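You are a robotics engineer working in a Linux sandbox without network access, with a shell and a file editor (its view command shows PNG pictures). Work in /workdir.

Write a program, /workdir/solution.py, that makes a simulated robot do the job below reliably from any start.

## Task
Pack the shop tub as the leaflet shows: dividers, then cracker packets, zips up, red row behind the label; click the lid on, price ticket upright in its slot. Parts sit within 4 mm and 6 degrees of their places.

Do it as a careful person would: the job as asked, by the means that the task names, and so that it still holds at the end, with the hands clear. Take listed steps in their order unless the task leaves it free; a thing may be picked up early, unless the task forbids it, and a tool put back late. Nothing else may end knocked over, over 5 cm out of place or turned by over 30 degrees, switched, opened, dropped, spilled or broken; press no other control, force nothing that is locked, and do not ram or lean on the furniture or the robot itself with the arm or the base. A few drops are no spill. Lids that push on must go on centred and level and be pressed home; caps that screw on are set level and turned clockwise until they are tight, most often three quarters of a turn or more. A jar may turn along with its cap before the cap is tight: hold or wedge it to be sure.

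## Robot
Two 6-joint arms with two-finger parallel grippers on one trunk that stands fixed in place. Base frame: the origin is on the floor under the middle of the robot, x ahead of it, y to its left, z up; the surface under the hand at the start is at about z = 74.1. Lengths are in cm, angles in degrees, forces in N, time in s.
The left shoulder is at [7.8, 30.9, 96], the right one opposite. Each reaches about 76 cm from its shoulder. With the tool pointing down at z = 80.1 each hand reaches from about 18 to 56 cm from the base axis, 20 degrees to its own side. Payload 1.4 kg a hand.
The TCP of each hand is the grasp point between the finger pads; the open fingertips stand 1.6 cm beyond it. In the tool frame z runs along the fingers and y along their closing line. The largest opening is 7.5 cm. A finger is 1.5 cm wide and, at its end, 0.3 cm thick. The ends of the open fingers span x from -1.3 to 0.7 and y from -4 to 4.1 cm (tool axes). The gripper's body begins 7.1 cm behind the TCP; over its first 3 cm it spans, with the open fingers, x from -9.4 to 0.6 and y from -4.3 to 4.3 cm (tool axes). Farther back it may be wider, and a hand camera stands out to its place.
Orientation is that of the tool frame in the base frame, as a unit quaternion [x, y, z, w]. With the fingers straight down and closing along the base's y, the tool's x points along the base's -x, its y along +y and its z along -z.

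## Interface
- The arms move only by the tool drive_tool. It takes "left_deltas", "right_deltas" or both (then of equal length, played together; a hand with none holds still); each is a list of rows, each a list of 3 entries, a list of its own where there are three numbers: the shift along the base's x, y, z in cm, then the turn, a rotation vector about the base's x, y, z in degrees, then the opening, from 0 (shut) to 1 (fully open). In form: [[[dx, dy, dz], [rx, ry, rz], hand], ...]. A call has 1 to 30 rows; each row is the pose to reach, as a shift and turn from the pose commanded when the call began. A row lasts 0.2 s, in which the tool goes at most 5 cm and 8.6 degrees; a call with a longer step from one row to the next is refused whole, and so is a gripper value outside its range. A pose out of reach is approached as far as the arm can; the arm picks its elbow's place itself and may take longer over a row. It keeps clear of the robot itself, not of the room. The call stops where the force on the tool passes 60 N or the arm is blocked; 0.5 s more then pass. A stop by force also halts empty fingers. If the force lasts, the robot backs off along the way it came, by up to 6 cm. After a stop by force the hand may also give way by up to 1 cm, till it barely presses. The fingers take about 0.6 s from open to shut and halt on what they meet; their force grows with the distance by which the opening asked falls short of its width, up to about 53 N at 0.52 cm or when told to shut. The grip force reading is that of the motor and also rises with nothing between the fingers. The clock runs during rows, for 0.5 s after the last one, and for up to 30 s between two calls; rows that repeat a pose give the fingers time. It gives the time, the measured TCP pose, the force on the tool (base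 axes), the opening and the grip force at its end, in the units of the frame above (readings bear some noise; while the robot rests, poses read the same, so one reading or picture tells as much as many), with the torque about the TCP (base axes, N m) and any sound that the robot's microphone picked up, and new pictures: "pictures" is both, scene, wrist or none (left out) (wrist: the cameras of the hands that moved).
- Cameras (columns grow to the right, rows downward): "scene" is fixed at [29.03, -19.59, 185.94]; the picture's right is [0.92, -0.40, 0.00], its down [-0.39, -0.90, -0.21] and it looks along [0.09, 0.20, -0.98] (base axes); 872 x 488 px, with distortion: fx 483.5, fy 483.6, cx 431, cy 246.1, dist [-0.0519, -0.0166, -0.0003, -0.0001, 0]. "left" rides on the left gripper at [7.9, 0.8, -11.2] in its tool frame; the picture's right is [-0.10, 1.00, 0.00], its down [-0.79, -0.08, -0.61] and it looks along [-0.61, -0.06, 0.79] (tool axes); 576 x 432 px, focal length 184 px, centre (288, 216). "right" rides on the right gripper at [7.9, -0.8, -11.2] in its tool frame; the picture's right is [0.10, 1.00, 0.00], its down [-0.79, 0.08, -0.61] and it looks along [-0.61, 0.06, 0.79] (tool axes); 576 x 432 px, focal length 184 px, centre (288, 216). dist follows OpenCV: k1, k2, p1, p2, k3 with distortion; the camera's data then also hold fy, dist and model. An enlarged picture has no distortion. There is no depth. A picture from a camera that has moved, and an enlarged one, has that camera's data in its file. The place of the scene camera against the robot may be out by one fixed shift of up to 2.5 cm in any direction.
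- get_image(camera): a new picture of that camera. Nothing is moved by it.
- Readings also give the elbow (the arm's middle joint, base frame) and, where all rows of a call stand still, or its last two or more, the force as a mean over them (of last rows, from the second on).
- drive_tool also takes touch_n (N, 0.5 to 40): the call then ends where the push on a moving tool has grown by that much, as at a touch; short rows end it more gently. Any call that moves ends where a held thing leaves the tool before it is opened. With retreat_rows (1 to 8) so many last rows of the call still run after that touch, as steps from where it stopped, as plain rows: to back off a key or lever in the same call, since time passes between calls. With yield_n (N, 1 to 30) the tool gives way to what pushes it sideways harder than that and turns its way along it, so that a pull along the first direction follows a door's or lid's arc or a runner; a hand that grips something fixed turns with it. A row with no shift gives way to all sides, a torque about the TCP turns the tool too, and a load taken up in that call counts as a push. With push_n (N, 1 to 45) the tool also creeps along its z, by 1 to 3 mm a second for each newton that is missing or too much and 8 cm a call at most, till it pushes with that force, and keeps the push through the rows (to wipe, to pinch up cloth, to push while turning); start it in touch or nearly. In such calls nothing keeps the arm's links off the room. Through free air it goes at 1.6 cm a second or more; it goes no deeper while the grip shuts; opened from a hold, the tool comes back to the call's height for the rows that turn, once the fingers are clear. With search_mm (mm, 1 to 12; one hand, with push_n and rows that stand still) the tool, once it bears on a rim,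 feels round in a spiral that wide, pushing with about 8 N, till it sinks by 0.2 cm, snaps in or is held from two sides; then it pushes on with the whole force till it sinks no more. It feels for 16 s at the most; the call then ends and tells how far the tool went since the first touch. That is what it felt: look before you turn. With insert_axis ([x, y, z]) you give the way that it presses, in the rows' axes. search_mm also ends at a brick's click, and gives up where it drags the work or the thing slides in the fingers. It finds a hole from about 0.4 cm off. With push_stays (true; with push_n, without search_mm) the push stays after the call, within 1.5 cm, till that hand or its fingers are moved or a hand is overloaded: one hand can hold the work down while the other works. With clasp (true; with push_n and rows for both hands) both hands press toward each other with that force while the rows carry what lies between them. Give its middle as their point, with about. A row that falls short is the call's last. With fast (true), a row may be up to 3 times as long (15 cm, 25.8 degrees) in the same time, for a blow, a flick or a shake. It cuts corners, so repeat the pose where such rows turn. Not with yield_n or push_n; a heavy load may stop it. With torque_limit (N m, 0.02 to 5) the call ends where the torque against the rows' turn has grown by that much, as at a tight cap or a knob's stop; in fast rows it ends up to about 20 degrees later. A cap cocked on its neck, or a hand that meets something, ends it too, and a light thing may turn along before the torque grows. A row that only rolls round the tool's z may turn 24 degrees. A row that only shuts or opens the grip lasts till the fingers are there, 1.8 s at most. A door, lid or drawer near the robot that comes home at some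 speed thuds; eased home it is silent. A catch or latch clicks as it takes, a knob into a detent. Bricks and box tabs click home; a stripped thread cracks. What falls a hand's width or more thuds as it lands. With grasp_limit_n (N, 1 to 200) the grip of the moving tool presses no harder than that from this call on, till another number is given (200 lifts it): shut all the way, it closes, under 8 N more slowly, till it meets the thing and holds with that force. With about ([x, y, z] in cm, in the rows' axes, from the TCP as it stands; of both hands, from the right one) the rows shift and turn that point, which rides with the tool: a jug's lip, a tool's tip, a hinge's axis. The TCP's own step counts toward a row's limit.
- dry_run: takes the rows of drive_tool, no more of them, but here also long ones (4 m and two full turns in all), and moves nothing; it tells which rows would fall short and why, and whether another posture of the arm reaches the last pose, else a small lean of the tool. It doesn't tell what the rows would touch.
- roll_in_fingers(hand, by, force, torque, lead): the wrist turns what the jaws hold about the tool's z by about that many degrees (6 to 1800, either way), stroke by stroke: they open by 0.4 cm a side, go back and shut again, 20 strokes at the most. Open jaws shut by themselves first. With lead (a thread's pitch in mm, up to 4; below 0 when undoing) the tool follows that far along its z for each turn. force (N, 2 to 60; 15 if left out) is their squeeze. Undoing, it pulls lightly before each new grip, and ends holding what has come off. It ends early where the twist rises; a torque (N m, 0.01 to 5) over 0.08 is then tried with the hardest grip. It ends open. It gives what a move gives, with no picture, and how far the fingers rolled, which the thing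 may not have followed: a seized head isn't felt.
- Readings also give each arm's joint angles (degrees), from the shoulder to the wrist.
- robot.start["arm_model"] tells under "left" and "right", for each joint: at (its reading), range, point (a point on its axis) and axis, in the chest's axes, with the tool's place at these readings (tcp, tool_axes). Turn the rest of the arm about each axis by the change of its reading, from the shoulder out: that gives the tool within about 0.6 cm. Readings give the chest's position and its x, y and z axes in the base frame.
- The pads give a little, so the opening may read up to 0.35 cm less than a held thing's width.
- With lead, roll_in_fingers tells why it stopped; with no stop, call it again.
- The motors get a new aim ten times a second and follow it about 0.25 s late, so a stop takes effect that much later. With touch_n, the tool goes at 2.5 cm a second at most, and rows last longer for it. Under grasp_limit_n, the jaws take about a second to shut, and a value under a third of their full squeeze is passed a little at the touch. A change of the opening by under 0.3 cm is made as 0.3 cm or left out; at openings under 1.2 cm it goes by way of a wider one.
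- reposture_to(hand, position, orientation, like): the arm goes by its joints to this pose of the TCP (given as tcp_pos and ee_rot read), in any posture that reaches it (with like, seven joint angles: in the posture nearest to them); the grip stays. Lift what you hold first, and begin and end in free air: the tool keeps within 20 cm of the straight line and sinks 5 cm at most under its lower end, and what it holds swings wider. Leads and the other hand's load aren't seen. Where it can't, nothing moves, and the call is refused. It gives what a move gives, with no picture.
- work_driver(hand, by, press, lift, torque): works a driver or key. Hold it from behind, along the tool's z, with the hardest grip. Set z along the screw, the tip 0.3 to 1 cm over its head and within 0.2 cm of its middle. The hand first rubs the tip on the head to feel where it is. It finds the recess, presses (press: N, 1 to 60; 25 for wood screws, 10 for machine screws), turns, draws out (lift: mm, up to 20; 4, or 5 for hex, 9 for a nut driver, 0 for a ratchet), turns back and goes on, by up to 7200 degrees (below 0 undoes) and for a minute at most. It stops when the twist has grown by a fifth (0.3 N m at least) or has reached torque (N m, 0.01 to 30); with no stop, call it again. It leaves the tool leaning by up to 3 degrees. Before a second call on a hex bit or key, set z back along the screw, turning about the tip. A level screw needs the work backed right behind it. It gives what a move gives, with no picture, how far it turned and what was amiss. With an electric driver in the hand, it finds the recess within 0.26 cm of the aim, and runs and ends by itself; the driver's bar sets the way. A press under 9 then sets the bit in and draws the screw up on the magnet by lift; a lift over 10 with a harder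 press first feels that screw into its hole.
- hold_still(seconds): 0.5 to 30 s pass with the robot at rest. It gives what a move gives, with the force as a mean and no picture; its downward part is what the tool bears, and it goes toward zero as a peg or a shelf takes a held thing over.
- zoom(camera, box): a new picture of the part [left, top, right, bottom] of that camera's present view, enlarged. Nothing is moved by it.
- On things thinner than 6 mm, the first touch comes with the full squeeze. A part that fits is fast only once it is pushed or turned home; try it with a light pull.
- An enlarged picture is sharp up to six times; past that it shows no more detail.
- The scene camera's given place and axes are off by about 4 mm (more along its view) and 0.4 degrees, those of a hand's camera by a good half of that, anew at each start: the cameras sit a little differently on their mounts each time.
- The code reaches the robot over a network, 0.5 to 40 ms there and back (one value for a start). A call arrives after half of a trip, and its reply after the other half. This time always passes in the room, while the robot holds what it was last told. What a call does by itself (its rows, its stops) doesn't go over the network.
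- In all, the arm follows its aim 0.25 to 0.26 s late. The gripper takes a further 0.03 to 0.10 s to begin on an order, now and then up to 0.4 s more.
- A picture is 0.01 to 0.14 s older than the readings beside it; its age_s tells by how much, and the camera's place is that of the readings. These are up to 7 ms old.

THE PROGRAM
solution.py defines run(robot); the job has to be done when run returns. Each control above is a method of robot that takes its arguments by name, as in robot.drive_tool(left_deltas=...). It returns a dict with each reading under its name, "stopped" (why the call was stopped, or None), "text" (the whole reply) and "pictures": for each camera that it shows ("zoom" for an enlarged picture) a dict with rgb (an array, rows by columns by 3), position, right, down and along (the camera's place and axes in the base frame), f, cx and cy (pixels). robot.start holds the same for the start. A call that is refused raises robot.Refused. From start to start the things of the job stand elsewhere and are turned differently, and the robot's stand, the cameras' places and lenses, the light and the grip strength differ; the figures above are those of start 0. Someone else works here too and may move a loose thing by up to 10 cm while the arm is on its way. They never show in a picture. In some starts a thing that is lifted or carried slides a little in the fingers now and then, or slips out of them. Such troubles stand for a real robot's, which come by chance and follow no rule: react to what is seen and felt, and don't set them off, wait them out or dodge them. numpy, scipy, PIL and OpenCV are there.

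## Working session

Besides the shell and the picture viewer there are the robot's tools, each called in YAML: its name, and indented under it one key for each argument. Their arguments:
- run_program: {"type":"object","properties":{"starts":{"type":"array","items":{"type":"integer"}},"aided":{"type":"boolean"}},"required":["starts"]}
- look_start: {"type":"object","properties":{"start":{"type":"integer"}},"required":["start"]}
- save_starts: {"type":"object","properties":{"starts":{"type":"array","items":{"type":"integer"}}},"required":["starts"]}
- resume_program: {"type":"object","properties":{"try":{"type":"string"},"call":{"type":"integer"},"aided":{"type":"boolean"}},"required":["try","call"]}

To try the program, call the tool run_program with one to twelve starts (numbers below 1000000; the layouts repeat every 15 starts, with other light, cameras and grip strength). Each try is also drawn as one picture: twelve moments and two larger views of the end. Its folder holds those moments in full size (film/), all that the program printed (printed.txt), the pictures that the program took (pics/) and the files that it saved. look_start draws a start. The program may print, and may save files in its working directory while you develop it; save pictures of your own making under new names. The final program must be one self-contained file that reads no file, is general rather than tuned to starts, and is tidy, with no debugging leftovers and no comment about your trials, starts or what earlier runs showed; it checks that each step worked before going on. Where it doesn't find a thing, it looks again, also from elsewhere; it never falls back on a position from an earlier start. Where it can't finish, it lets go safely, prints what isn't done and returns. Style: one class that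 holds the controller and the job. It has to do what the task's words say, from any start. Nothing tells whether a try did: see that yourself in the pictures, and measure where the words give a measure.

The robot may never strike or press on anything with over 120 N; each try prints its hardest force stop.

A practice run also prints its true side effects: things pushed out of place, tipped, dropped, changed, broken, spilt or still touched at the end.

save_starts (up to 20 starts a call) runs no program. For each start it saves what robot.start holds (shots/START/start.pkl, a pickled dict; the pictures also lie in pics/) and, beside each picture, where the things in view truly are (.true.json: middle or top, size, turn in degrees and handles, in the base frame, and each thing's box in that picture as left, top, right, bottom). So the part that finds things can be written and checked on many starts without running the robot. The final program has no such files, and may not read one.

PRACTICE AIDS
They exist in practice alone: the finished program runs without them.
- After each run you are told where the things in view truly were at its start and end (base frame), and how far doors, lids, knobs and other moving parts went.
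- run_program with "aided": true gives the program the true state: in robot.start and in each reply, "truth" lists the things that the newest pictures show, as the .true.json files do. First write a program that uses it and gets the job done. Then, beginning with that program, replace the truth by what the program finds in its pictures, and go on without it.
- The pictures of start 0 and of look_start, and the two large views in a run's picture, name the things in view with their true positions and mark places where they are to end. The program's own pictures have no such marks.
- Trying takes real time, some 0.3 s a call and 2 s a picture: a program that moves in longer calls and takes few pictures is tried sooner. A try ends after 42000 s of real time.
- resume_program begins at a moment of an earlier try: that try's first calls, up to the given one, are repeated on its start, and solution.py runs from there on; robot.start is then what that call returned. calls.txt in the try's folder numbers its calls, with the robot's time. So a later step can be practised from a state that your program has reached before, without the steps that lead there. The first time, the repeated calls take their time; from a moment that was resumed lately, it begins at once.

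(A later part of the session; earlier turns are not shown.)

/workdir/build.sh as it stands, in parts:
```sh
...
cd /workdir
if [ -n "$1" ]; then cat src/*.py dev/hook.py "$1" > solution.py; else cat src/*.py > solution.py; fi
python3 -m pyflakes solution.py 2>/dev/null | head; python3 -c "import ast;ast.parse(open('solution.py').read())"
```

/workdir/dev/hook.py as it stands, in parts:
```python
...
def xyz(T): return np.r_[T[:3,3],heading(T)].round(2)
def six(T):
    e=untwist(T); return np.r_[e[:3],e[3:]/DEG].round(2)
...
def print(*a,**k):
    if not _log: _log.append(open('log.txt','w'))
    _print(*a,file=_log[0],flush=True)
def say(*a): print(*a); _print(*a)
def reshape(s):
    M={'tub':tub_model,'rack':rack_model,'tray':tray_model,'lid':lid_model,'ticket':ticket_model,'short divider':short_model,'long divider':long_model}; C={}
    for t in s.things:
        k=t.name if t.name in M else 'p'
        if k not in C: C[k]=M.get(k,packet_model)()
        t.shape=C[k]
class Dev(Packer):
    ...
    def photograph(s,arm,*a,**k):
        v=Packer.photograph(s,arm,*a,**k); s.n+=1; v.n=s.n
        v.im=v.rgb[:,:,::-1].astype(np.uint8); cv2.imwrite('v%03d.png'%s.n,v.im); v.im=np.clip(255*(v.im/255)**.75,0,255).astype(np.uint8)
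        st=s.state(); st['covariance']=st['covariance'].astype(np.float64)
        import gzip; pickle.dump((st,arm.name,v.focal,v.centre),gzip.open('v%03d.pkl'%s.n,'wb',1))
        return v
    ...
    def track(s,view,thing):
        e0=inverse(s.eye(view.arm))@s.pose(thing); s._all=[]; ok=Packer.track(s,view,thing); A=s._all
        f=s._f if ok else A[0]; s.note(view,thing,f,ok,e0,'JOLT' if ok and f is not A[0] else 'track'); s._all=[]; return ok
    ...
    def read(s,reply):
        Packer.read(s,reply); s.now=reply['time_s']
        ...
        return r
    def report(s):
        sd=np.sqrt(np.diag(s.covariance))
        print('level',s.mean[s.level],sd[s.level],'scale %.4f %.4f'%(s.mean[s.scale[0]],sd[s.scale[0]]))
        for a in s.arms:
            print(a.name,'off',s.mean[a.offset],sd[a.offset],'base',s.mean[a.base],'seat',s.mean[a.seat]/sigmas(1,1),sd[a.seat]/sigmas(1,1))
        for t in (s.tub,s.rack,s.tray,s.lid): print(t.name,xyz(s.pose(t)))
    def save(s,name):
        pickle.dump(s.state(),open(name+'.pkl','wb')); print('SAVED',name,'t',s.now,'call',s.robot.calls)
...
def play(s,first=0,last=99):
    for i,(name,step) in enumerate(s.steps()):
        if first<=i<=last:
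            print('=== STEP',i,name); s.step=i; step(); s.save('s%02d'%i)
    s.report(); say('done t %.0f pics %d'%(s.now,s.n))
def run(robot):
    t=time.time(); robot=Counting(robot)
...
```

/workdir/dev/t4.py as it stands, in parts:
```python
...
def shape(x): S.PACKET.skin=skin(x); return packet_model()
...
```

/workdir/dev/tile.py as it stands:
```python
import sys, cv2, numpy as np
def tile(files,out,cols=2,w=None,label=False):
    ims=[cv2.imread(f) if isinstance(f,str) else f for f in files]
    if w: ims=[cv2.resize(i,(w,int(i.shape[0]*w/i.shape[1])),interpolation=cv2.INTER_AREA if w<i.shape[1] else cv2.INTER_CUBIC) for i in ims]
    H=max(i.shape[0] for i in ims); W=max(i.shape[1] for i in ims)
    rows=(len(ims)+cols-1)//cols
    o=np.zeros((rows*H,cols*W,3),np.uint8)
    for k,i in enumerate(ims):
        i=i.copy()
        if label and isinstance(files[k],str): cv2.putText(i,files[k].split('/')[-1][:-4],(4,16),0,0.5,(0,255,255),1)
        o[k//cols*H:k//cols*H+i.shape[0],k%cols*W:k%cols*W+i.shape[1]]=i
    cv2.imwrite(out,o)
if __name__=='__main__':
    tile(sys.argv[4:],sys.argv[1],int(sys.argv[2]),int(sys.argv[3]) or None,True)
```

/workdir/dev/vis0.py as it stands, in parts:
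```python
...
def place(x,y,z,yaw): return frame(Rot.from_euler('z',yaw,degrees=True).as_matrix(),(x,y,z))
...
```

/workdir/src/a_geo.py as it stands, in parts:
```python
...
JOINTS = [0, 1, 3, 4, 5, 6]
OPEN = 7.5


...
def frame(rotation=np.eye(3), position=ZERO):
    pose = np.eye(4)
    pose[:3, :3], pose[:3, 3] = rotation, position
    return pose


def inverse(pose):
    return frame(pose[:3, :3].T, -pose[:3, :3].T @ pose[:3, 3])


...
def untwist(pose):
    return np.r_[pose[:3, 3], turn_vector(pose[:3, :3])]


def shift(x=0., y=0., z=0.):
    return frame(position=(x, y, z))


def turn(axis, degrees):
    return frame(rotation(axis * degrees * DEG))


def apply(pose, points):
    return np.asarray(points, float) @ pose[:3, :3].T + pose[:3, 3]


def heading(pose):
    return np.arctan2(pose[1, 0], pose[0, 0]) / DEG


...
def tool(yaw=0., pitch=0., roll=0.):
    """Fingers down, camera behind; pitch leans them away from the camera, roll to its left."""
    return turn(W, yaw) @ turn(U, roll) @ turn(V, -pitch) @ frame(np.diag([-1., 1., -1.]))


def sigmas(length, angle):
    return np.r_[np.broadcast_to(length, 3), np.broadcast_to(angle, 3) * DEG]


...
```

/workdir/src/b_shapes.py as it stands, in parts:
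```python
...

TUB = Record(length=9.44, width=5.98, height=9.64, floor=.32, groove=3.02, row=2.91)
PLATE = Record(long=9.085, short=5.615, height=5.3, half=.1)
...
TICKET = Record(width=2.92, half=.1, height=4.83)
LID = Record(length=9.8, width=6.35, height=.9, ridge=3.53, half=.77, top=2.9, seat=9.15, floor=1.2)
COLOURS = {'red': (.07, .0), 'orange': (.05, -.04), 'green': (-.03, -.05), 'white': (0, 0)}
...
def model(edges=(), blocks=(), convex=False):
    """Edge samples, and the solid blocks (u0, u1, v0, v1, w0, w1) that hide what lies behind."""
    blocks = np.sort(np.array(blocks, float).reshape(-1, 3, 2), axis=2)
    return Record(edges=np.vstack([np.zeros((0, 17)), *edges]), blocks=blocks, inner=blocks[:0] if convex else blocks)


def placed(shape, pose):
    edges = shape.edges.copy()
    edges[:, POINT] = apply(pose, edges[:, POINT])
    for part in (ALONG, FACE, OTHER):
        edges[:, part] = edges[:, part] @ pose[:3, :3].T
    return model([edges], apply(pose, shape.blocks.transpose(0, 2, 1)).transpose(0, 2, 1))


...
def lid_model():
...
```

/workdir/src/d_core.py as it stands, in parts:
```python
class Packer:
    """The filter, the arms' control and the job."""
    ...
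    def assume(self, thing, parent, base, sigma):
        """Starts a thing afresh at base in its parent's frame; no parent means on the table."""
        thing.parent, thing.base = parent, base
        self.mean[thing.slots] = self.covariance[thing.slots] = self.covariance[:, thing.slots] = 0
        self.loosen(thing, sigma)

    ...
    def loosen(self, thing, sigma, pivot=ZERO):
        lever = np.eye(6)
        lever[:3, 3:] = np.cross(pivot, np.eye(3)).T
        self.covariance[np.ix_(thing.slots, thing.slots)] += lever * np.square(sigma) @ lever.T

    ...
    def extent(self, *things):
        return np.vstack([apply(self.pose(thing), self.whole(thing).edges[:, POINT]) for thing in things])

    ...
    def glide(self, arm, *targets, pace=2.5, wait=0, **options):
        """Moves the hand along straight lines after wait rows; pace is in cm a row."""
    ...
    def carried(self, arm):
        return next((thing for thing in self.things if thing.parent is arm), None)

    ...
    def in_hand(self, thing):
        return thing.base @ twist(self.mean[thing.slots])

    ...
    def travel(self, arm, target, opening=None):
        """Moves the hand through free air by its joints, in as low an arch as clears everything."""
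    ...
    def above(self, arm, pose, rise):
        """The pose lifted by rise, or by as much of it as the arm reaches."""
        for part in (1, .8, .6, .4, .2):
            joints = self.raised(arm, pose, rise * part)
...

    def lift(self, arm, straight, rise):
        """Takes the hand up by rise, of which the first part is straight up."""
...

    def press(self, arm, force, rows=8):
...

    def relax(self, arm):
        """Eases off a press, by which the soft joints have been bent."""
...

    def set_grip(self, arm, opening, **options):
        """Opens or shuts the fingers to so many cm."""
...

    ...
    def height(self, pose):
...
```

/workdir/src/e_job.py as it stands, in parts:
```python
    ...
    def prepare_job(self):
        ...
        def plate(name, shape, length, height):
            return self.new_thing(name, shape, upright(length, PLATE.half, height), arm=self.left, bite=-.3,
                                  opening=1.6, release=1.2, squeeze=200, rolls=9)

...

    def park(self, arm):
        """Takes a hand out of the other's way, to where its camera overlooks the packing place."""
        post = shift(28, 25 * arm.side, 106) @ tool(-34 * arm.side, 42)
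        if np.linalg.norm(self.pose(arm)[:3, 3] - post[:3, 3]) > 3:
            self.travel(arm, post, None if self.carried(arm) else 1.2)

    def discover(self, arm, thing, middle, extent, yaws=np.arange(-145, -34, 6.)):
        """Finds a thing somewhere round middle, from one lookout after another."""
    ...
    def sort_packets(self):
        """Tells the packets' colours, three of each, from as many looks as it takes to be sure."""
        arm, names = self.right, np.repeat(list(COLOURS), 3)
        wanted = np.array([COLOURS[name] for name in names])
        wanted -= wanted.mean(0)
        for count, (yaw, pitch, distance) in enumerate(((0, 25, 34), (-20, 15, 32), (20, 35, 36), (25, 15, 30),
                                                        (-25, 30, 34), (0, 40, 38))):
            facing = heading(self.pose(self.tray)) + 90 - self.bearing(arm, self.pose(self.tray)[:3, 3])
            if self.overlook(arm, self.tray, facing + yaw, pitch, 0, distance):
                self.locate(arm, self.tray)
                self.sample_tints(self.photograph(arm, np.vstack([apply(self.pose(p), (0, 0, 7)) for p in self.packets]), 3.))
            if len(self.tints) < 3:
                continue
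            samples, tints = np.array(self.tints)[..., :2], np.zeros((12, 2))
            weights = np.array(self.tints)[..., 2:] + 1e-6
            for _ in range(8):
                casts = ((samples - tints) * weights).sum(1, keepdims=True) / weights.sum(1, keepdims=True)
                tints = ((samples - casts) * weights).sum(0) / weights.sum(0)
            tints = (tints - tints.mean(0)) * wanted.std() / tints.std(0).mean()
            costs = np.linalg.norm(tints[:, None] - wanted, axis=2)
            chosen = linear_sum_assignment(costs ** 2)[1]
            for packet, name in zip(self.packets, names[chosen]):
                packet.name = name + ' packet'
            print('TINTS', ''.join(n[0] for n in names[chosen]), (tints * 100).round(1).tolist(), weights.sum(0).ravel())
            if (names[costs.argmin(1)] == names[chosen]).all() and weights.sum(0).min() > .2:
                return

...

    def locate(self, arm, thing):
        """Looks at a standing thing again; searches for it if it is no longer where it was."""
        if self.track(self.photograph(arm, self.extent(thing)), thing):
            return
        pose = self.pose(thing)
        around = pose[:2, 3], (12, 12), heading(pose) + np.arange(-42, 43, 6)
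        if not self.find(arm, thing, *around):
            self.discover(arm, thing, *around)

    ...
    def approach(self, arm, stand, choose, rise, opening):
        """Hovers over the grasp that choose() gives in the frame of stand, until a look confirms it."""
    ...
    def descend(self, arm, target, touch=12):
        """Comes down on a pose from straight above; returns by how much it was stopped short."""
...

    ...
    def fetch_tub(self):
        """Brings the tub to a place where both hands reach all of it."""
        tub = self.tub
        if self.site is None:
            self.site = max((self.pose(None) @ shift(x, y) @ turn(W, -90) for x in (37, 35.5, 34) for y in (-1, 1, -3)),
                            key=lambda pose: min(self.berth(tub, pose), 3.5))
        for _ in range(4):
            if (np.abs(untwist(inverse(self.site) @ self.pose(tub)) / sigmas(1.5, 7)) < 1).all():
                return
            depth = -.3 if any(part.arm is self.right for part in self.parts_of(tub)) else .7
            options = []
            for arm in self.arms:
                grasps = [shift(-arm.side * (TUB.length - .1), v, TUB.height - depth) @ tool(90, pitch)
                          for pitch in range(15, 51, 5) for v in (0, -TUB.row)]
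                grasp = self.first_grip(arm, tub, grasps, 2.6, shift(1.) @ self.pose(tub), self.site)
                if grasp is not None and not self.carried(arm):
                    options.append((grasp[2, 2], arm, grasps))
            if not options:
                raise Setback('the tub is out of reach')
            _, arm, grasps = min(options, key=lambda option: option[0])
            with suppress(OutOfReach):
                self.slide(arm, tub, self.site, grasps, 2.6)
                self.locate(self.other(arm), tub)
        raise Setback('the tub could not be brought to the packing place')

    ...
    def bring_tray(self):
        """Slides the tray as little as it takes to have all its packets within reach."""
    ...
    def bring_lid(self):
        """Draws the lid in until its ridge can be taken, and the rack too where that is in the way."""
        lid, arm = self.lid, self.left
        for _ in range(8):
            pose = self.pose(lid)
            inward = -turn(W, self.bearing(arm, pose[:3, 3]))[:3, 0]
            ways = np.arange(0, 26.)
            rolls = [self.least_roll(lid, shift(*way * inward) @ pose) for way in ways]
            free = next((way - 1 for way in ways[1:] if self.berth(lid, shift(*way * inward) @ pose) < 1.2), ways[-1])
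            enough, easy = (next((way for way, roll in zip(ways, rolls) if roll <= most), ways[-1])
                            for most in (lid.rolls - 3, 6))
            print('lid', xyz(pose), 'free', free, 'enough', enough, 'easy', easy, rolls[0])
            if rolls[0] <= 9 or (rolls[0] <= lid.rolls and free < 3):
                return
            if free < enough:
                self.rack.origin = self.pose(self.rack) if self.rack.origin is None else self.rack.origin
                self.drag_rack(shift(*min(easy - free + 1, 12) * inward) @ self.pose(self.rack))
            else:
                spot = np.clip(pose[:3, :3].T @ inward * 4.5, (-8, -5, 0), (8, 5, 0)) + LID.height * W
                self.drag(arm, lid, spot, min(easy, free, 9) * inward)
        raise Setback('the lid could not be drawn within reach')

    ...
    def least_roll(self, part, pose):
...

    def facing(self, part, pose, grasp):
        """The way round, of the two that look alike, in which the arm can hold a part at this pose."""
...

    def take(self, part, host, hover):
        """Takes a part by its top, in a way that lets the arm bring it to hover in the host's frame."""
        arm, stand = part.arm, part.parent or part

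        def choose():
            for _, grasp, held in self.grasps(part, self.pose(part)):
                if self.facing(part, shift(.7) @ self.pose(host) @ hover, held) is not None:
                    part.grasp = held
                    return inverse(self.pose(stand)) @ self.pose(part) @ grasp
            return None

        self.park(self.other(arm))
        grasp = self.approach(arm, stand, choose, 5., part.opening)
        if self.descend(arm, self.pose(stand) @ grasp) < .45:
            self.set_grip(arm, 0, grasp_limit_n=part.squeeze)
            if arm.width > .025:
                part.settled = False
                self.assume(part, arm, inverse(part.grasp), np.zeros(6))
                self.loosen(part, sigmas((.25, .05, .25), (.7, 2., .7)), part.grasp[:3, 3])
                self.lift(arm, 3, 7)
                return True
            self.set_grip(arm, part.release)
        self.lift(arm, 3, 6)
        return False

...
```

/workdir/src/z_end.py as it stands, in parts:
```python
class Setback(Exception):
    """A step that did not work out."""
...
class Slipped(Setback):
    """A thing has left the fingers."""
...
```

```bash
cd /workdir && R=runs/018_start8; python3 dev/tile.py dev/a.png 3 576 $R/o100.jpg $R/o101.jpg $R/o103.jpg $R/o209.jpg $R/o210.jpg $R/o211.jpg
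```

```text
(no output)
```

View /workdir/dev/a.png

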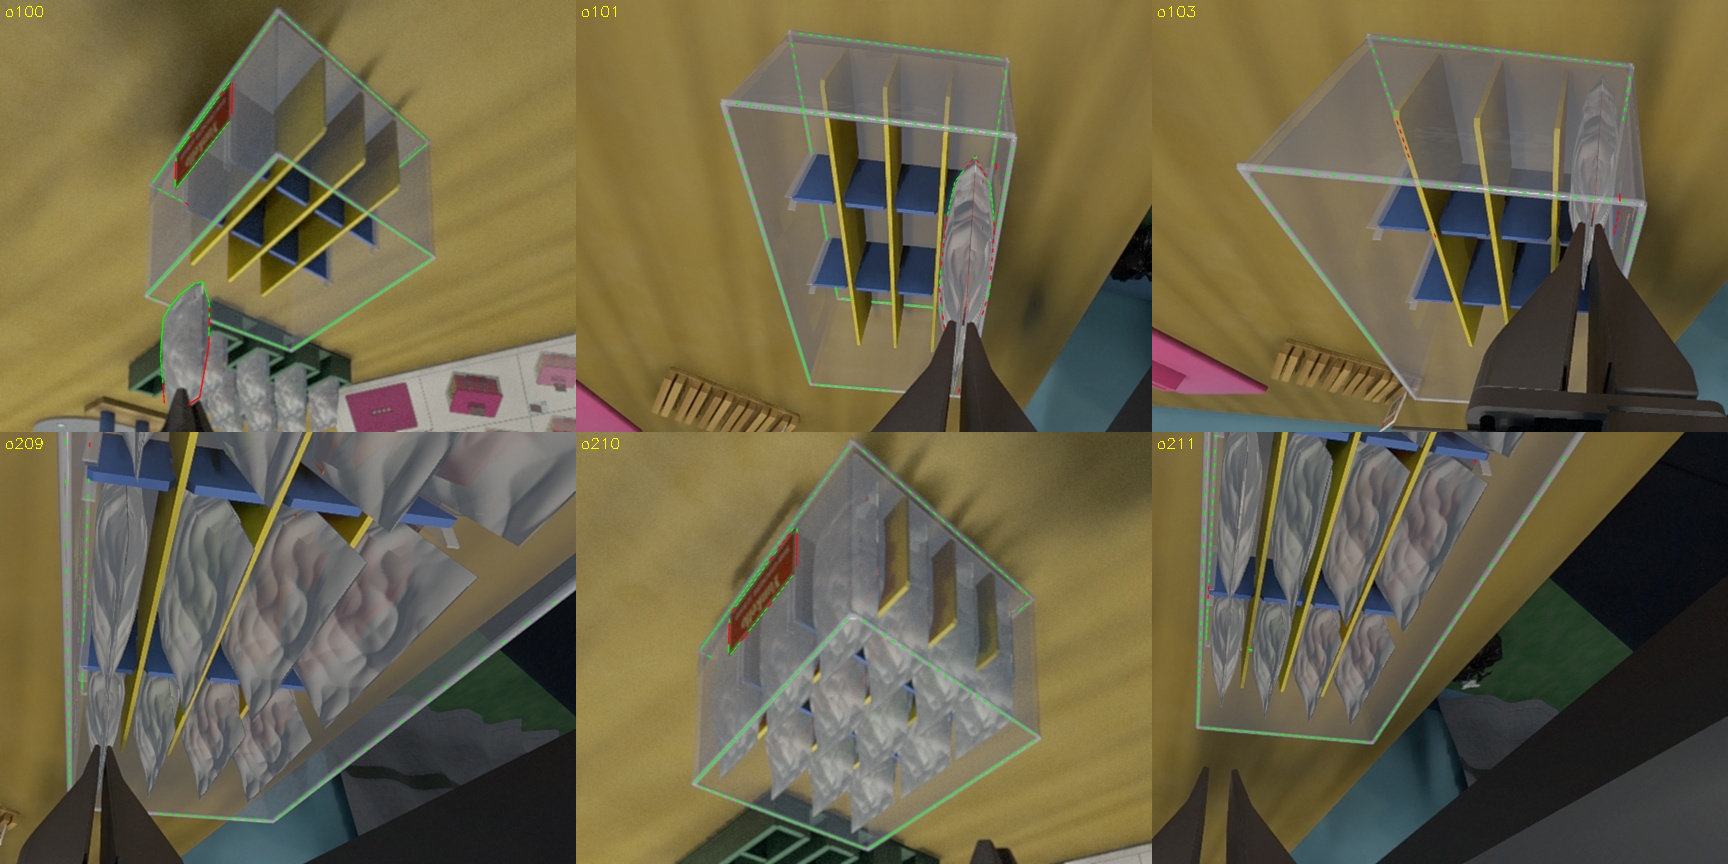

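```bash
cd /workdir && cp -r src dev/src_ctx3 && python3 - <<'E'
p='src/e_job.py'; s=open(p).read()
i=s.index("    def take(self, part, host, hover):")
s=s[:i]+'''    def take(self, part, hover):
        """Takes a part by its top, in a way that lets the arm bring it to hover in the tub's frame."""
        arm, stand = part.arm, part.parent or part

        def choose():
            for _, grasp, held in self.grasps(part, self.pose(part)):
                if self.facing(part, shift(.7) @ self.pose(self.tub) @ hover, held) is not None:
                    part.grasp = held
                    return inverse(self.pose(stand)) @ self.pose(part) @ grasp
            return None

        self.park(self.other(arm))
        grasp = self.approach(arm, stand, choose, 5., part.opening)
        part.source = self.pose(part)
        if self.descend(arm, self.pose(stand) @ grasp) < .45:
            self.set_grip(arm, 0, grasp_limit_n=part.squeeze)
            if arm.width > EMPTY:
                part.settled = False
                self.assume(part, arm, inverse(part.grasp), np.zeros(6))
                self.loosen(part, sigmas((.25, .05, .25), (.7, 2., .7)), part.grasp[:3, 3])
                self.lift(arm, 3, 7)
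                return True
            self.set_grip(arm, part.opening)
        self.lift(arm, 3, 6)
        return False

    def miss(self, part, goal):
        """How far a part is from goal in the tub's frame: at its foot, or at its middle once it is let go."""
        middle = shift(z=part.hull[2, 1] / 2 * (part.parent is self.tub))
        return np.abs(untwist(inverse(self.pose(self.tub) @ goal @ middle) @ self.pose(part) @ middle))

    def inspect(self, part):
        """Looks at a part and the tub with both cameras; tells whether either showed the part."""
        seen = False
        for eye in (self.other(part.arm), part.arm):
            view = self.photograph(eye, self.extent(self.tub, part), 1.)
            self.track(view, self.tub)
            if part.arm is self.left or self.height(self.pose(part)) > TUB.height - 1:
                seen |= self.track(view, part)
        return seen

    def bring(self, part, goal, **options):
        return self.glide(part.arm, self.pose(self.tub) @ goal @ inverse(self.in_hand(part)), **options)

    def carry(self, part, place, rise):
        """Takes a part and carries it to rise above its place; returns the place as the part faces."""
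        arm, tub = part.arm, self.tub
        for _ in range(6):
            if part.parent is not arm and not self.take(part, shift(z=rise) @ place):
                continue
            before = self.pose(tub)
            half = self.facing(part, before @ shift(z=rise) @ place, inverse(self.in_hand(part)))
            if half is not None:
                self.travel(arm, before @ shift(z=rise) @ place @ half @ inverse(self.in_hand(part)))
            self.locate(self.other(arm), tub, part)
            if half is not None and np.linalg.norm((self.pose(tub) - before)[:2, 3]) < 1.5:
                return place @ half
            self.fetch_tub()
        raise Setback('the %s could not be taken' % part.name)

    def lower(self, part, place, stages, slack):
        """Lowers a held part, setting it straight at each (rise, tolerance); tells whether it got to its place."""
        for rise, tolerance in stages:
            for _ in range(4):
                self.bring(part, shift(z=rise) @ place, touch_n=8)
                self.inspect(part)
                miss = self.miss(part, shift(z=rise) @ place)
                if (miss < tolerance).all() or miss[2] > .7:
                    break
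            if part.arm.width < EMPTY:
                raise Slipped('the %s is not in the hand' % part.name)
            if miss[2] > .7:
                return False
        self.bring(part, place, touch_n=8, pace=.4)
        return (self.miss(part, place) < slack).all()

    def let_go(self, part, place):
        arm = part.arm
        self.relax(arm)
        self.set_grip(arm, part.release)
        self.assume(part, self.tub, place, sigmas((.15, .1, .3), (1.5, 2, 1)))
        self.lift(arm, 5, 8)

    def insert(self, part, place, stages, slack, fasten=lambda: True):
        """Sets a part into its place in the tub's frame; where it is stopped, it tries a little aside."""
        rise = stages[0][0]
        for aside in ((0, 0), (0, 0), (.15, 0), (-.15, 0), (0, .15), (0, -.15)):
            goal = self.carry(part, place, rise)
            if self.lower(part, goal @ shift(*aside), stages, slack) and fasten():
                self.let_go(part, goal)
                self.inspect(part)
                if (self.miss(part, goal) < slack).all():
                    return
            else:
                self.relax(part.arm)
                self.bring(part, shift(z=rise) @ goal)
        raise Setback('the %s does not go into its place' % part.name)

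    # ------------------------------------------------------------ the job

    def set_divider(self, plate, place):
        stages = [(TUB.height + .5, sigmas((.12, .2, .4), (2, 1.2, 1.5))),
                  (PLATE.height + .7, sigmas((.1, .1, .4), (2, 1, 1.))), (.6, sigmas((.3, .25, .4), (3, 2, 2)))]
        self.insert(plate, place, stages, sigmas((.35, .35, .3), (5, 2.5, 3)))

    def set_packet(self, row, place):
        waiting = [packet for packet in self.packets if packet.name.startswith(row) and packet.parent is not self.tub]
        packet = min(waiting, key=lambda packet: (packet.parent is self.tray, packet.home[1][1, 3]))
        if packet.parent is self.tray and self.least_roll(packet, shift(.5) @ self.pose(packet)) > packet.rolls:
            self.bring_tray()
        stages = [(TUB.height + .5, sigmas((.17, .2, .5), (2, 2, 3))), (.8, sigmas((.4, .4, .5), (3, 3, 4)))]
        self.insert(packet, place, stages, sigmas((.4, .4, .4), (5, 5, 6)))

    def click(self):
        """Presses the lid harder and harder until it is heard to snap on."""
        for force in (15, 25, 35, 45, 45):
            if 'snap' not in self.heard:
                self.press(self.left, force, 12)
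        return 'snap' in self.heard

    def close_lid(self):
        lid, tub = self.lid, self.tub
        if lid.parent is None:
            self.park(self.right)
            self.discover(self.left, lid, self.pose(lid)[:2, 3], (12, 12), heading(self.pose(lid)) + SWING)
            self.bring_lid()
        self.heard = ''
        stages = [(2.5, sigmas((.2, .2, .5), (1.5, 1.5, 1.5))), (.9, sigmas((.1, .1, .25), (.8, .6, .5)))]
        self.insert(lid, shift(z=LID.seat), stages, sigmas((.7, .7, .4), (5, 5, 3)), self.click)
        self.things = [thing for thing in self.things if thing is not lid]
        tub.shape, tub.hull[2, 1] = placed(lid.shape, shift(z=LID.seat)), LID.seat + LID.top
        self.loosen(tub, sigmas((.2, .2, .12), (.1, .1, .5)))

    def set_ticket(self):
        depth = LID.top - LID.floor
        stages = [(depth + 1.2, sigmas((.2, .2, .4), (2, 1.5, 1.5))), (depth + .4, sigmas((.07, .1, .2), (2, 1, .8))),
                  (.4, sigmas((.3, .25, .4), (3, 3, 3)))]
        self.insert(self.ticket, shift(z=LID.seat + LID.floor), stages, sigmas((.35, .35, .35), (5, 4, 4)))

    def put_back(self, stand, move):
        for _ in range(3):
            if stand.origin is None or self.near(stand, stand.origin, 2, 15):
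                return
            move(stand.origin)
        raise Setback('the %s is not back in its place' % stand.name)

    def steps(self):
        floor = shift(z=TUB.floor)
        yield 'finding the things', self.survey
        yield 'fetching the tub', self.fetch_tub
        for plate, u in zip(self.shorts, (TUB.groove, -TUB.groove)):
            yield 'short divider', partial(self.set_divider, plate, floor @ shift(u) @ turn(W, 90))
        for plate, v in zip(self.longs, (TUB.row, 0, -TUB.row)):
            yield 'long divider', partial(self.set_divider, plate, floor @ shift(0, v))
        for row, colour in enumerate(COLOURS):
            for u in (TUB.cell, 0, -TUB.cell):
                yield colour + ' packet', partial(self.set_packet, colour, floor @ shift(u, (row - 1.5) * TUB.row))
        yield 'tray back in its place', partial(self.put_back, self.tray, self.slide_tray)
        yield 'lid', self.close_lid
        yield 'ticket', self.set_ticket
        yield 'rack back in its place', partial(self.put_back, self.rack, self.drag_rack)
        for arm in self.arms:
            yield arm.name + ' hand clear', partial(self.park, arm)

    def attempt(self, step):
        """Does a step, afresh after a setback; returns the last setback if it never worked."""
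        for _ in range(3):
            try:
                return step()
            except (Setback, self.robot.Refused) as trouble:
                setback = trouble
        return setback

    def give_up(self):
        """Sets down what the hands hold where it was taken, and takes them clear."""
        for arm in self.arms:
            part = self.carried(arm)
            with suppress(Setback, self.robot.Refused):
                self.lift(arm, 5, 10)
                if part is not None:
                    target = part.source @ inverse(self.in_hand(part))
                    self.travel(arm, self.above(arm, target, 6))
                    self.descend(arm, target, 6)
                    self.set_grip(arm, part.opening)
                    self.things = [thing for thing in self.things if thing is not part]
                    self.lift(arm, 3, 8)
                self.park(arm)

    def work(self):
        steps = list(self.steps())
        for count, (_, step) in enumerate(steps):
            setback = self.attempt(step)
            if setback is not None:
                self.give_up()
                print('Stopped: %s. Not done: %s.' % (setback, ', '.join(name for name, _ in steps[count:])))
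                return
        print('The tub is packed, its lid is on and the ticket stands in its slot.')
'''
s=s.replace("""            print('TINTS', ''.join(n[0] for n in names[chosen]), (tints * 100).round(1).tolist(), weights.sum(0).ravel())\n""","""            self.debug('TINTS', ''.join(n[0] for n in names[chosen]), (tints * 100).round(1).tolist(), weights.sum(0).ravel())\n""")
s=s.replace("""            print('lid', xyz(pose), 'free', free, 'enough', enough, 'easy', easy, rolls[0])\n""","")
s=s.replace("opening=1.6, release=1.2","opening=2.1, release=1.2")
s=s.replace('''    def locate(self, arm, thing):
        """Looks at a standing thing again; searches for it if it is no longer where it was."""
        if self.track(self.photograph(arm, self.extent(thing)), thing):
            return
        pose = self.pose(thing)
        around = pose[:2, 3], (12, 12), heading(pose) + np.arange(-42, 43, 6)
''','''    def locate(self, arm, thing, *beside):
        """Looks at a standing thing again, and at those beside; searches for it if it is no longer where it was."""
        view = self.photograph(arm, self.extent(thing, *beside))
        if self.track(view, thing):
            for other in beside:
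                self.track(view, other)
            return
        pose = self.pose(thing)
        around = pose[:2, 3], (12, 12), heading(pose) + SWING
''')
s=s.replace("""            if (np.abs(untwist(inverse(self.site) @ self.pose(tub)) / sigmas(1.5, 7)) < 1).all():
                return
""","""            if self.near(tub, self.site, 1.5, 7):
                return
""")
s=s.replace('''    def park(self, arm):''','''    def near(self, thing, pose, length, angle):
        return (np.abs(untwist(inverse(pose) @ self.pose(thing))) < sigmas(length, angle)).all()

    def park(self, arm):''')
s=s.replace("""                          for pitch in range(15, 51, 5) for v in (0, -TUB.row)]
""","""                          for pitch in range(15, 51, 5) for v in (0, -TUB.row)]
                if self.lid.parent is tub:
                    grasps = [shift(z=LID.seat + LID.top) @ tool(flip, pitch) for pitch in (15, 30) for flip in (0, 180)]
""")
open(p,'w').write(s)
p='src/b_shapes.py' if 'TUB = Record' in open('src/b_shapes.py').read() else 'src/a_geo.py'; s=open(p).read()
s=s.replace("groove=3.02, row=2.91)","groove=3.02, row=2.91, cell=6.1)").replace("floor=1.2)","floor=1.7)")
s=s.replace("""    return model([edges], apply(pose, shape.blocks.transpose(0, 2, 1)).transpose(0, 2, 1))""","""    return model([edges], apply(pose, shape.blocks.transpose(0, 2, 1)).transpose(0, 2, 1), not len(shape.inner))""")
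open(p,'w').write(s)
p='src/a_geo.py'; s=open(p).read()
s=s.replace("OPEN = 7.5\n","OPEN, EMPTY = 7.5, .025\nSWING = np.arange(-42, 43, 6)\n")
open(p,'w').write(s)
p='dev/hook.py'; s=open(p).read()
s=s.replace("""    def report(s):""","""    def debug(s,*a): print(*a)
    def miss(s,part,goal):
        m=Packer.miss(s,part,goal); print('   miss',six(inverse(s.pose(s.tub)@goal)@s.pose(part)),'own',s.mean[part.slots]/sigmas(1,1)); return m
    def attempt(s,step):
        def logged():
            try: return step()
            except Exception as e: print(traceback.format_exc()); say('SETBACK step',s.step,repr(e)); raise
        return Packer.attempt(s,logged)
    def report(s):""")
s=s.replace("s.step=i; step(); s.save('s%02d'%i)","s.step=i\n            if s.attempt(step) is not None: s.save('fail'); say('GAVE UP at',i,name); break\n            s.save('s%02d'%i)")
s=s.replace("""        k=t.name if t.name in M else 'p'
""","""        k=t.name if t.name in M else 'p'
        if k=='tub' and t.hull[2,1]>10: t.shape=placed(lid_model(),shift(z=LID.seat)); continue
""")
open(p,'w').write(s)
E
cat > dev/e1.py <<'E'
def experiment(robot):
    play(Dev(robot))
E
./build.sh dev/e1.py
```

```text
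(no output)
```

run_program:
  starts: [12,4,5]

```text
start 12: the program ran to its end; ended at 276 s after 169 calls; force stops 0; side effects: none; picture: runs/023_start12/film.png
truly, at the start (base frame, cm): shop tub middle [52.6, 11.1, 79.6], turned -80.0 degrees; red cracker packet middle [53.4, -13.5, 79.6], turned -93.0 degrees; red cracker packet middle [63.2, -7.2, 79.6], turned -93.0 degrees; red cracker packet middle [48.3, -20.1, 79.6], turned -93.0 degrees; orange cracker packet middle [48.9, -6.6, 79.6], turned -93.0 degrees; orange cracker packet middle [62.6, -20.7, 79.6], turned -93.0 degrees; orange cracker packet middle [58.1, -13.7, 79.6], turned -93.0 degrees; green cracker packet middle [58.4, -7.0, 79.6], turned -93.0 degrees; green cracker packet middle [48.6, -13.3, 79.6], turned -93.0 degrees; green cracker packet middle [57.8, -20.5, 79.6], turned -93.0 degrees; white cracker packet middle [62.9, -14.0, 79.6], turned -93.0 degrees; white cracker packet middle [53.7, -6.8, 79.6], turned -93.0 degrees; white cracker packet middle [53.1, -20.3, 79.6], turned -93.0 degrees; short divider middle [38.2, 49.0, 78.1], turned -87.0 degrees; short divider middle [40.7, 49.1, 78.1], turned -87.0 degrees; long divider middle [43.1, 49.2, 78.1], turned -87.0 degrees
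truly, at the end (base frame, cm): shop tub middle [38.1, -0.4, 79.6], turned -89.0 degrees; red cracker packet middle [53.4, -13.5, 79.6], turned -93.0 degrees; red cracker packet middle [63.2, -7.2, 79.6], turned -93.0 degrees; red cracker packet middle [48.3, -20.1, 79.6], turned -93.0 degrees; orange cracker packet middle [48.9, -6.6, 79.6], turned -93.0 degrees; orange cracker packet middle [62.6, -20.7, 79.6], turned -93.0 degrees; orange cracker packet middle [58.1, -13.7, 79.6], turned -93.0 degrees; green cracker packet middle [58.4, -7.0, 79.6], turned -93.0 degrees; green cracker packet middle [48.6, -13.3, 79.6], turned -93.0 degrees; green cracker packet middle [57.8, -20.5, 79.6], turned -93.0 degrees; white cracker packet middle [62.9, -14.0, 79.6], turned -93.0 degrees; white cracker packet middle [53.7, -6.8, 79.6], turned -93.0 degrees; white cracker packet middle [53.1, -20.3, 79.6], turned -93.0 degrees; short divider middle [38.2, -3.5, 77.9], turned -179.0 degrees; short divider middle [38.1, 2.6, 77.9], turned -179.0 degrees; long divider middle [41.0, -0.4, 77.9], turned 91.0 degrees
SETBACK step 5 Slipped('a thing slipped out of the left hand')
SETBACK step 5 Slipped('the long divider is not in the hand')
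SETBACK step 5 Slipped('the long divider is not in the hand')
GAVE UP at 5 long divider
done t 275 pics 80
real 377 s

start 4: the program ran to its end; ended at 910 s after 593 calls; force stops 0; side effects: shop bag white broken; picture: runs/023_start4/film.png
truly, at the start (base frame, cm): shop tub middle [53.6, -2.4, 78.6], turned -71.0 degrees; red cracker packet middle [53.7, -30.5, 78.6], turned -60.0 degrees; red cracker packet middle [58.5, -19.9, 78.6], turned -60.0 degrees; red cracker packet middle [53.0, -38.7, 78.6], turned -60.0 degrees; orange cracker packet middle [46.3, -27.1, 78.6], turned -60.0 degrees; orange cracker packet middle [65.3, -31.5, 78.6], turned -60.0 degrees; orange cracker packet middle [57.8, -28.1, 78.6], turned -60.0 degrees; green cracker packet middle [54.5, -22.3, 78.6], turned -60.0 degrees; green cracker packet middle [49.7, -32.9, 78.6], turned -60.0 degrees; green cracker packet middle [61.2, -33.9, 78.6], turned -60.0 degrees; white cracker packet middle [61.9, -25.7, 78.6], turned -60.0 degrees; white cracker packet middle [50.4, -24.7, 78.6], turned -60.0 degrees; white cracker packet middle [57.1, -36.3, 78.6], turned -60.0 degrees; short divider middle [42.9, 23.7, 77.1], turned -74.0 degrees; short divider middle [45.3, 24.4, 77.1], turned -74.0 degrees; long divider middle [47.6, 25.1, 77.1], turned -74.0 degrees
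truly, at the end (base frame, cm): shop tub middle [37.7, -0.4, 78.6], turned -89.0 degrees; red cracker packet middle [33.6, -0.5, 78.4], turned 92.0 degrees; red cracker packet middle [33.4, 5.6, 78.4], turned 92.0 degrees; red cracker packet middle [33.7, -6.7, 78.4], turned 91.0 degrees; orange cracker packet middle [36.5, -6.4, 78.4], turned 91.0 degrees; orange cracker packet middle [36.3, 5.4, 78.4], turned 92.0 degrees; orange cracker packet middle [36.3, -0.5, 78.4], turned 91.0 degrees; green cracker packet middle [39.1, -0.5, 78.4], turned 91.0 degrees; green cracker packet middle [39.3, -6.3, 78.4], turned 91.0 degrees; green cracker packet middle [39.1, 5.3, 78.4], turned 91.0 degrees; white cracker packet middle [42.1, -6.5, 78.4], turned 91.0 degrees; white cracker packet middle [42.1, -0.5, 78.4], turned 91.0 degrees; short divider middle [37.8, -3.5, 76.9], turned 1.0 degrees; short divider middle [37.7, 2.5, 76.9], turned 1.0 degrees; long divider middle [40.6, -0.4, 76.9], turned -89.0 degrees; long divider middle [37.7, -0.5, 76.9], turned -89.0 degrees
done t 910 pics 250
real 1199 s

start 5: the program ran to its end; ended at 871 s after 555 calls; force stops 0; side effects: none; picture: runs/023_start5/film.png
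truly, at the start (base frame, cm): shop tub middle [56.7, -12.3, 79.4], turned -128.0 degrees; red cracker packet middle [40.5, -39.0, 79.4], turned -72.0 degrees; red cracker packet middle [47.8, -29.2, 79.4], turned -72.0 degrees; red cracker packet middle [37.9, -47.2, 79.4], turned -72.0 degrees; orange cracker packet middle [33.6, -33.8, 79.4], turned -72.0 degrees; orange cracker packet middle [52.2, -42.7, 79.4], turned -72.0 degrees; orange cracker packet middle [45.3, -37.5, 79.4], turned -72.0 degrees; green cracker packet middle [43.1, -30.7, 79.4], turned -72.0 degrees; green cracker packet middle [35.8, -40.5, 79.4], turned -72.0 degrees; green cracker packet middle [47.4, -44.2, 79.4], turned -72.0 degrees; white cracker packet middle [50.0, -35.9, 79.4], turned -72.0 degrees; white cracker packet middle [38.4, -32.2, 79.4], turned -72.0 degrees; white cracker packet middle [42.7, -45.7, 79.4], turned -72.0 degrees; short divider middle [46.0, 25.1, 77.7], turned -128.0 degrees; short divider middle [48.1, 23.5, 77.7], turned -128.0 degrees; long divider middle [50.1, 21.9, 77.7], turned -128.0 degrees
truly, at the end (base frame, cm): shop tub middle [37.3, -0.3, 79.4], turned -89.0 degrees; red cracker packet middle [32.8, -0.4, 79.2], turned 91.0 degrees; red cracker packet middle [32.8, 5.8, 79.2], turned 91.0 degrees; red cracker packet middle [32.9, -6.5, 79.2], turned 91.0 degrees; orange cracker packet middle [35.9, -6.7, 79.1], turned 91.0 degrees; green cracker packet middle [39.0, -6.6, 79.2], turned 91.0 degrees; white cracker packet middle [42.0, -6.6, 79.2], turned 91.0 degrees; short divider middle [37.4, -3.5, 77.5], turned -179.0 degrees; short divider middle [37.3, 2.8, 77.5], turned -179.0 degrees; long divider middle [40.4, -0.3, 77.5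], turned 90.0 degrees; long divider middle [37.3, -0.4, 77.5], turned 91.0 degrees; long divider middle [34.4, -0.4, 77.5], turned -89.0 degrees; price ticket middle [37.3, -0.3, 87.9], turned 91.0 degrees; shop tub lid middle [37.3, -0.3, 85.1], turned -89.0 degrees; bag rack middle [42.9, -38.2, 76.2], turned -72.0 degrees; divider stand middle [49.1, 22.6, 75.3], turned -128.0 degrees
done t 871 pics 234
real 1157 s
```

```bash
cd /workdir; R=runs/023_start12; grep -n -A22 "=== STEP 5" $R/log.txt | cut -c1-200; grep -n -B1 -A3 "left the tool" $R/calls.txt | cut -c1-600 | head; grep -E "miss" $R/log.txt | cut -c1-120 | head -30
```

```text
203:=== STEP 5 long divider
204-t255.8 l [45.45 50.1  85.11] err [-0.01  0.1  -0.08  0.13  0.09 -0.07] w 2.1 F [-0.3 -0.3  0.1]   
205-  v074 l track rack ok sc 0.78 n 217 sur 0.5 d [ 0.01 -0.04 -0.08 -0.12 -0.   -0.1 ] f 340
206-t257.7 l [45.55 50.04 82.42] err [ 0.14 -0.   -0.15 -0.04 -0.23 -0.06] w 2.1 F [ 0.6 -0.5  0.4]   
207-t259.1 l [45.49 50.15 80.13] err [ 0.07  0.1   0.03 -0.05 -0.03 -0.08] w 2.1 F [ 0.4 -0.6  0.3] {'touch_n': 12}  
208-t260.3 l [45.41 50.1  80.14] err [-0.08 -0.05  0.01 -0.    0.01  0.16] w 0.08 F [-0.8  0.6  0.3] {'grasp_limit_n': 200}  
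209-t261.8 l [45.59 50.04 86.91] err [ 0.18 -0.05 -0.22 -0.    0.16 -0.01] w 0.08 F [-1.  -0.1 -1.2]   
210-Traceback (most recent call last):
211-  File "solution.py", line 1438, in logged
212-    try: return step()
213-                ~~~~^^
214-  File "solution.py", line 1267, in set_divider
215-    self.insert(plate, place, stages, sigmas((.35, .35, .3), (5, 2.5, 3)))
216-    ~~~~~~~~~~~^^^^^^^^^^^^^^^^^^^^^^^^^^^^^^^^^^^^^^^^^^^^^^^^^^^^^^^^^^^
217-  File "solution.py", line 1251, in insert
218-    goal = self.carry(part, place, rise)
219-  File "solution.py", line 1217, in carry
220-    self.travel(arm, before @ shift(z=rise) @ place @ half @ inverse(self.in_hand(part)))
221-    ~~~~~~~~~~~^^^^^^^^^^^^^^^^^^^^^^^^^^^^^^^^^^^^^^^^^^^^^^^^^^^^^^^^^^^^^^^^^^^^^^^^^^
222-  File "solution.py", line 792, in travel
223-    if self.drive(arm, path, None if opening is None else opening / OPEN):
224-       ~~~~~~~~~~^^^^^^^^^^^^^^^^^^^^^^^^^^^^^^^^^^^^^^^^^^^^^^^^^^^^^^^^
225-  File "solution.py", line 1430, in drive
   miss [ 0.04 -0.02  0.02 -0.3  -0.45 -0.12] own [-0.    0.01 -0.   -0.2   0.06  0.11]
   miss [-0.02 -0.1  -0.   -0.   -0.21 -0.15] own [ 0.    0.02  0.   -0.12  0.05  0.11]
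   miss [-0.04 -0.12 -0.25  0.08  0.2  -0.05] own [ 0.01  0.02  0.01 -0.08  0.06  0.1 ]
   miss [-0.06  0.13  0.19  0.29  0.15  0.3 ] own [ 0.01  0.02  0.   -0.08  0.04  0.12]
   miss [ 0.04  0.06  0.03  0.11 -0.   -0.1 ] own [ 0.    0.02  0.   -0.04  0.06  0.12]
   miss [ 0.03  0.03 -0.03  0.08 -0.09 -0.3 ] own [ 0.    0.02  0.   -0.04  0.06  0.12]
   miss [ 0.04  0.03  0.    0.03 -0.2   0.17] own [ 0.    0.02  0.   -0.04  0.06  0.12]
   miss [ 0.07  0.05 -0.03  0.17 -0.18  0.06] own [ 0.07  0.05 -0.03  0.17 -0.18  0.06]
   miss [-0.1  -0.07 -0.09 -0.12  0.08  0.05] own [-0.06  0.02 -0.09 -0.01  0.32  0.  ]
   miss [-0.02 -0.1   0.18 -0.21 -0.03  0.3 ] own [-0.08  0.02 -0.08  0.01  0.28  0.1 ]
   miss [ 0.11 -0.1  -0.25 -0.22 -0.4  -0.42] own [-0.08  0.02 -0.08  0.01  0.27  0.11]
   miss [ 0.03 -0.05 -0.02  0.07 -0.05 -0.22] own [-0.08  0.02 -0.08  0.01  0.27  0.11]
   miss [-0.03  0.   -0.03  0.5  -0.24 -0.31] own [-0.03  0.   -0.03  0.5  -0.24 -0.31]
   miss [ 0.06  0.   -0.09  0.07 -0.27  0.13] own [-0.11 -0.01  0.05 -0.02  0.15  0.44]
   miss [ 0.07 -0.04 -0.08 -0.33  0.24  0.  ] own [-0.13 -0.01  0.05 -0.    0.19  0.41]
   miss [-0.05 -0.02 -0.01  0.16  0.15  0.03] own [-0.12 -0.    0.05  0.01  0.17  0.41]
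   miss [-0.16  0.08  0.05  0.14  0.16 -0.13] own [-0.12 -0.    0.05  0.01  0.17  0.41]
   miss [-0.07  0.01 -0.01  0.13  0.16 -0.09] own [-0.07  0.01 -0.01  0.13  0.16 -0.09]
   miss [ 0.03 -0.1  -0.13 -0.11  0.07 -0.18] own [0. 0. 0. 0. 0. 0.]
   miss [-0.01  0.06  0.01 -0.04 -0.11  0.06] own [0. 0. 0. 0. 0. 0.]
```

View /workdir/runs/023_start12/film.png

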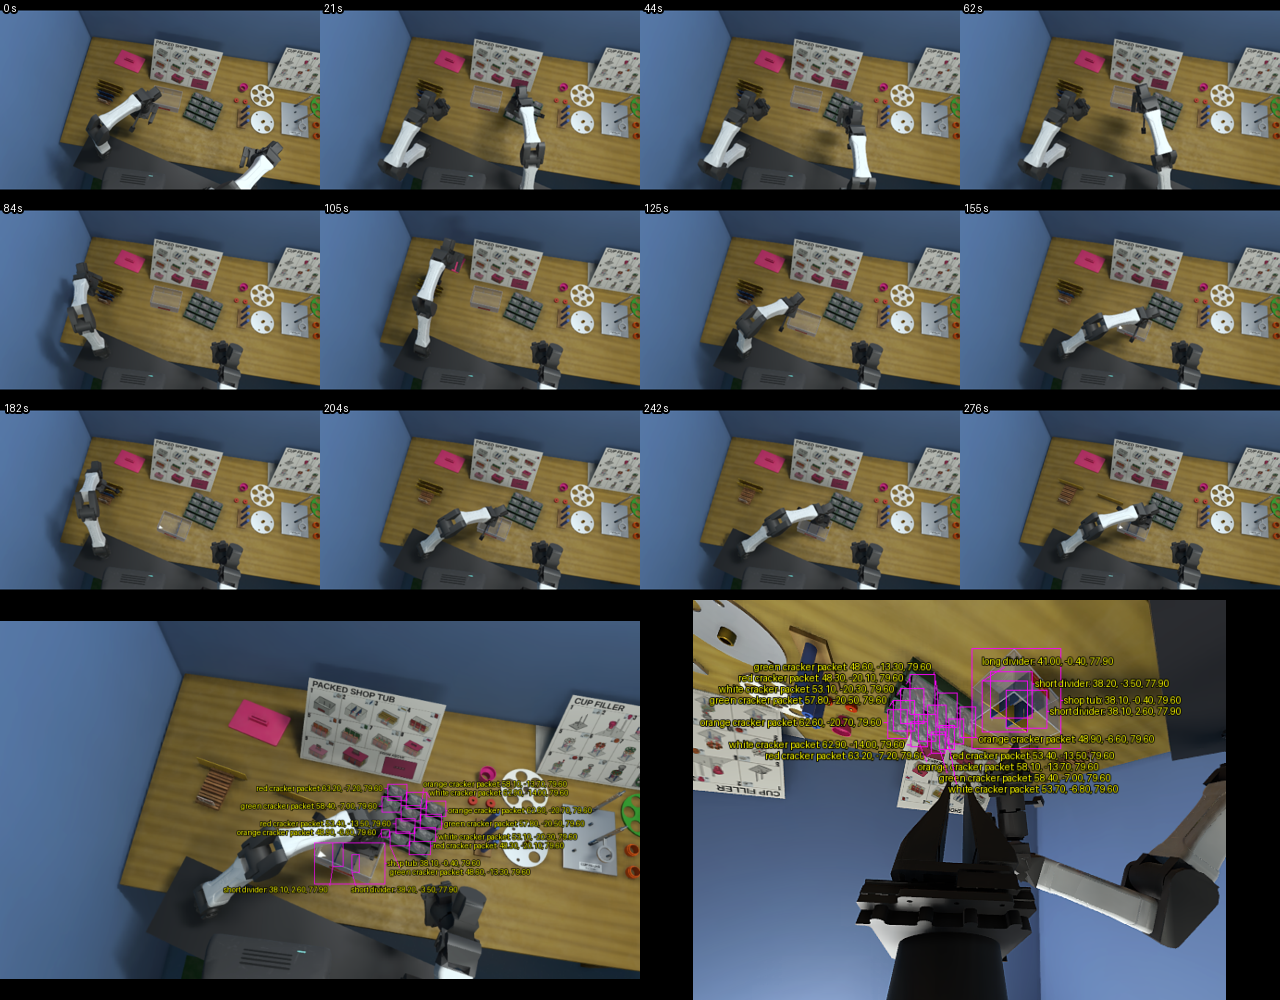

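```bash
cd /workdir && R=runs/023_start12; tail -n 16 $R/calls.txt | cut -c1-300; grep -n -A14 "Slipped: a thing" $R/log.txt | cut -c1-200 | head -24; ls $R/film; python3 -c "
from PIL import Image
import glob
im=Image.open(sorted(glob.glob('$R/film/*'))[-1]); print(im.size)
im.crop((220,130,560,385)).resize((1020,765),Image.LANCZOS).save('dev/a.png')"
```

```text
154 255.8 s zoom
155 257.7 s drive_tool
156 259.1 s drive_tool
157 260.3 s drive_tool
158 261.8 s drive_tool
159 265.1 s drive_tool
160 268.1 s drive_tool
161 268.1 s zoom
162 270.0 s drive_tool
163 270.0 s zoom
164 271.1 s zoom
165 273.7 s drive_tool
166 273.7 s zoom
167 275.4 s drive_tool
168 275.4 s zoom
169 276.4 s zoom
230:<run_path>.Slipped: a thing slipped out of the left hand
231-
232-SETBACK step 5 Slipped('a thing slipped out of the left hand')
233-t268.1 l [37.82 -0.6  90.02] err [-0.1   0.04  0.01 -0.08 -0.05 -0.04] w 0.0 F [0.1 0.4 0.7]   thud
234-  v075 r track tub ok sc 0.94 n 155 sur 2.8 d [ 0.   -0.08 -0.05 -0.07 -0.02  0.07] f 577
235-  v075 r track long divider FAIL sc 0.38 n 38 sur 1.7 d [-0.08 -0.13 -0.36 -0.2   0.72 -0.15] f 577
236-t270.0 l [37.9  -0.71 89.98] err [ 0.   -0.06 -0.03 -0.07 -0.05 -0.14] w 0.0 F [ 2.  -0.9  0.7] {'touch_n': 8}  thud
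237-  v076 r track tub ok sc 0.92 n 152 sur 0.4 d [ 0.   -0.02 -0.01 -0.02 -0.01  0.03] f 603
238-  v076 r track long divider FAIL sc 0.35 n 35 sur 1.8 d [-0.06 -0.13 -0.38 -0.18  0.73 -0.14] f 603
239-  v077 l track tub ok sc 0.80 n 135 sur 0.6 d [ 0.06  0.13  0.1   0.15 -0.15  0.03] f 295
240-  v077 l track long divider FAIL sc 0.00 n 0 sur 0.0 d [-0.  0.  0.  0.  0.  0.] f 295
241-   miss [ 0.03 -0.1  -0.13 -0.11  0.07 -0.18] own [0. 0. 0. 0. 0. 0.]
242-Traceback (most recent call last):
243-  File "solution.py", line 1438, in logged
244-    try: return step()
00_0s.png
01_21s.png
02_44s.png
03_62s.png
04_84s.png
05_105s.png
06_125s.png
07_155s.png
08_182s.png
09_204s.png
10_242s.png
11_276s.png
(640, 400)
```

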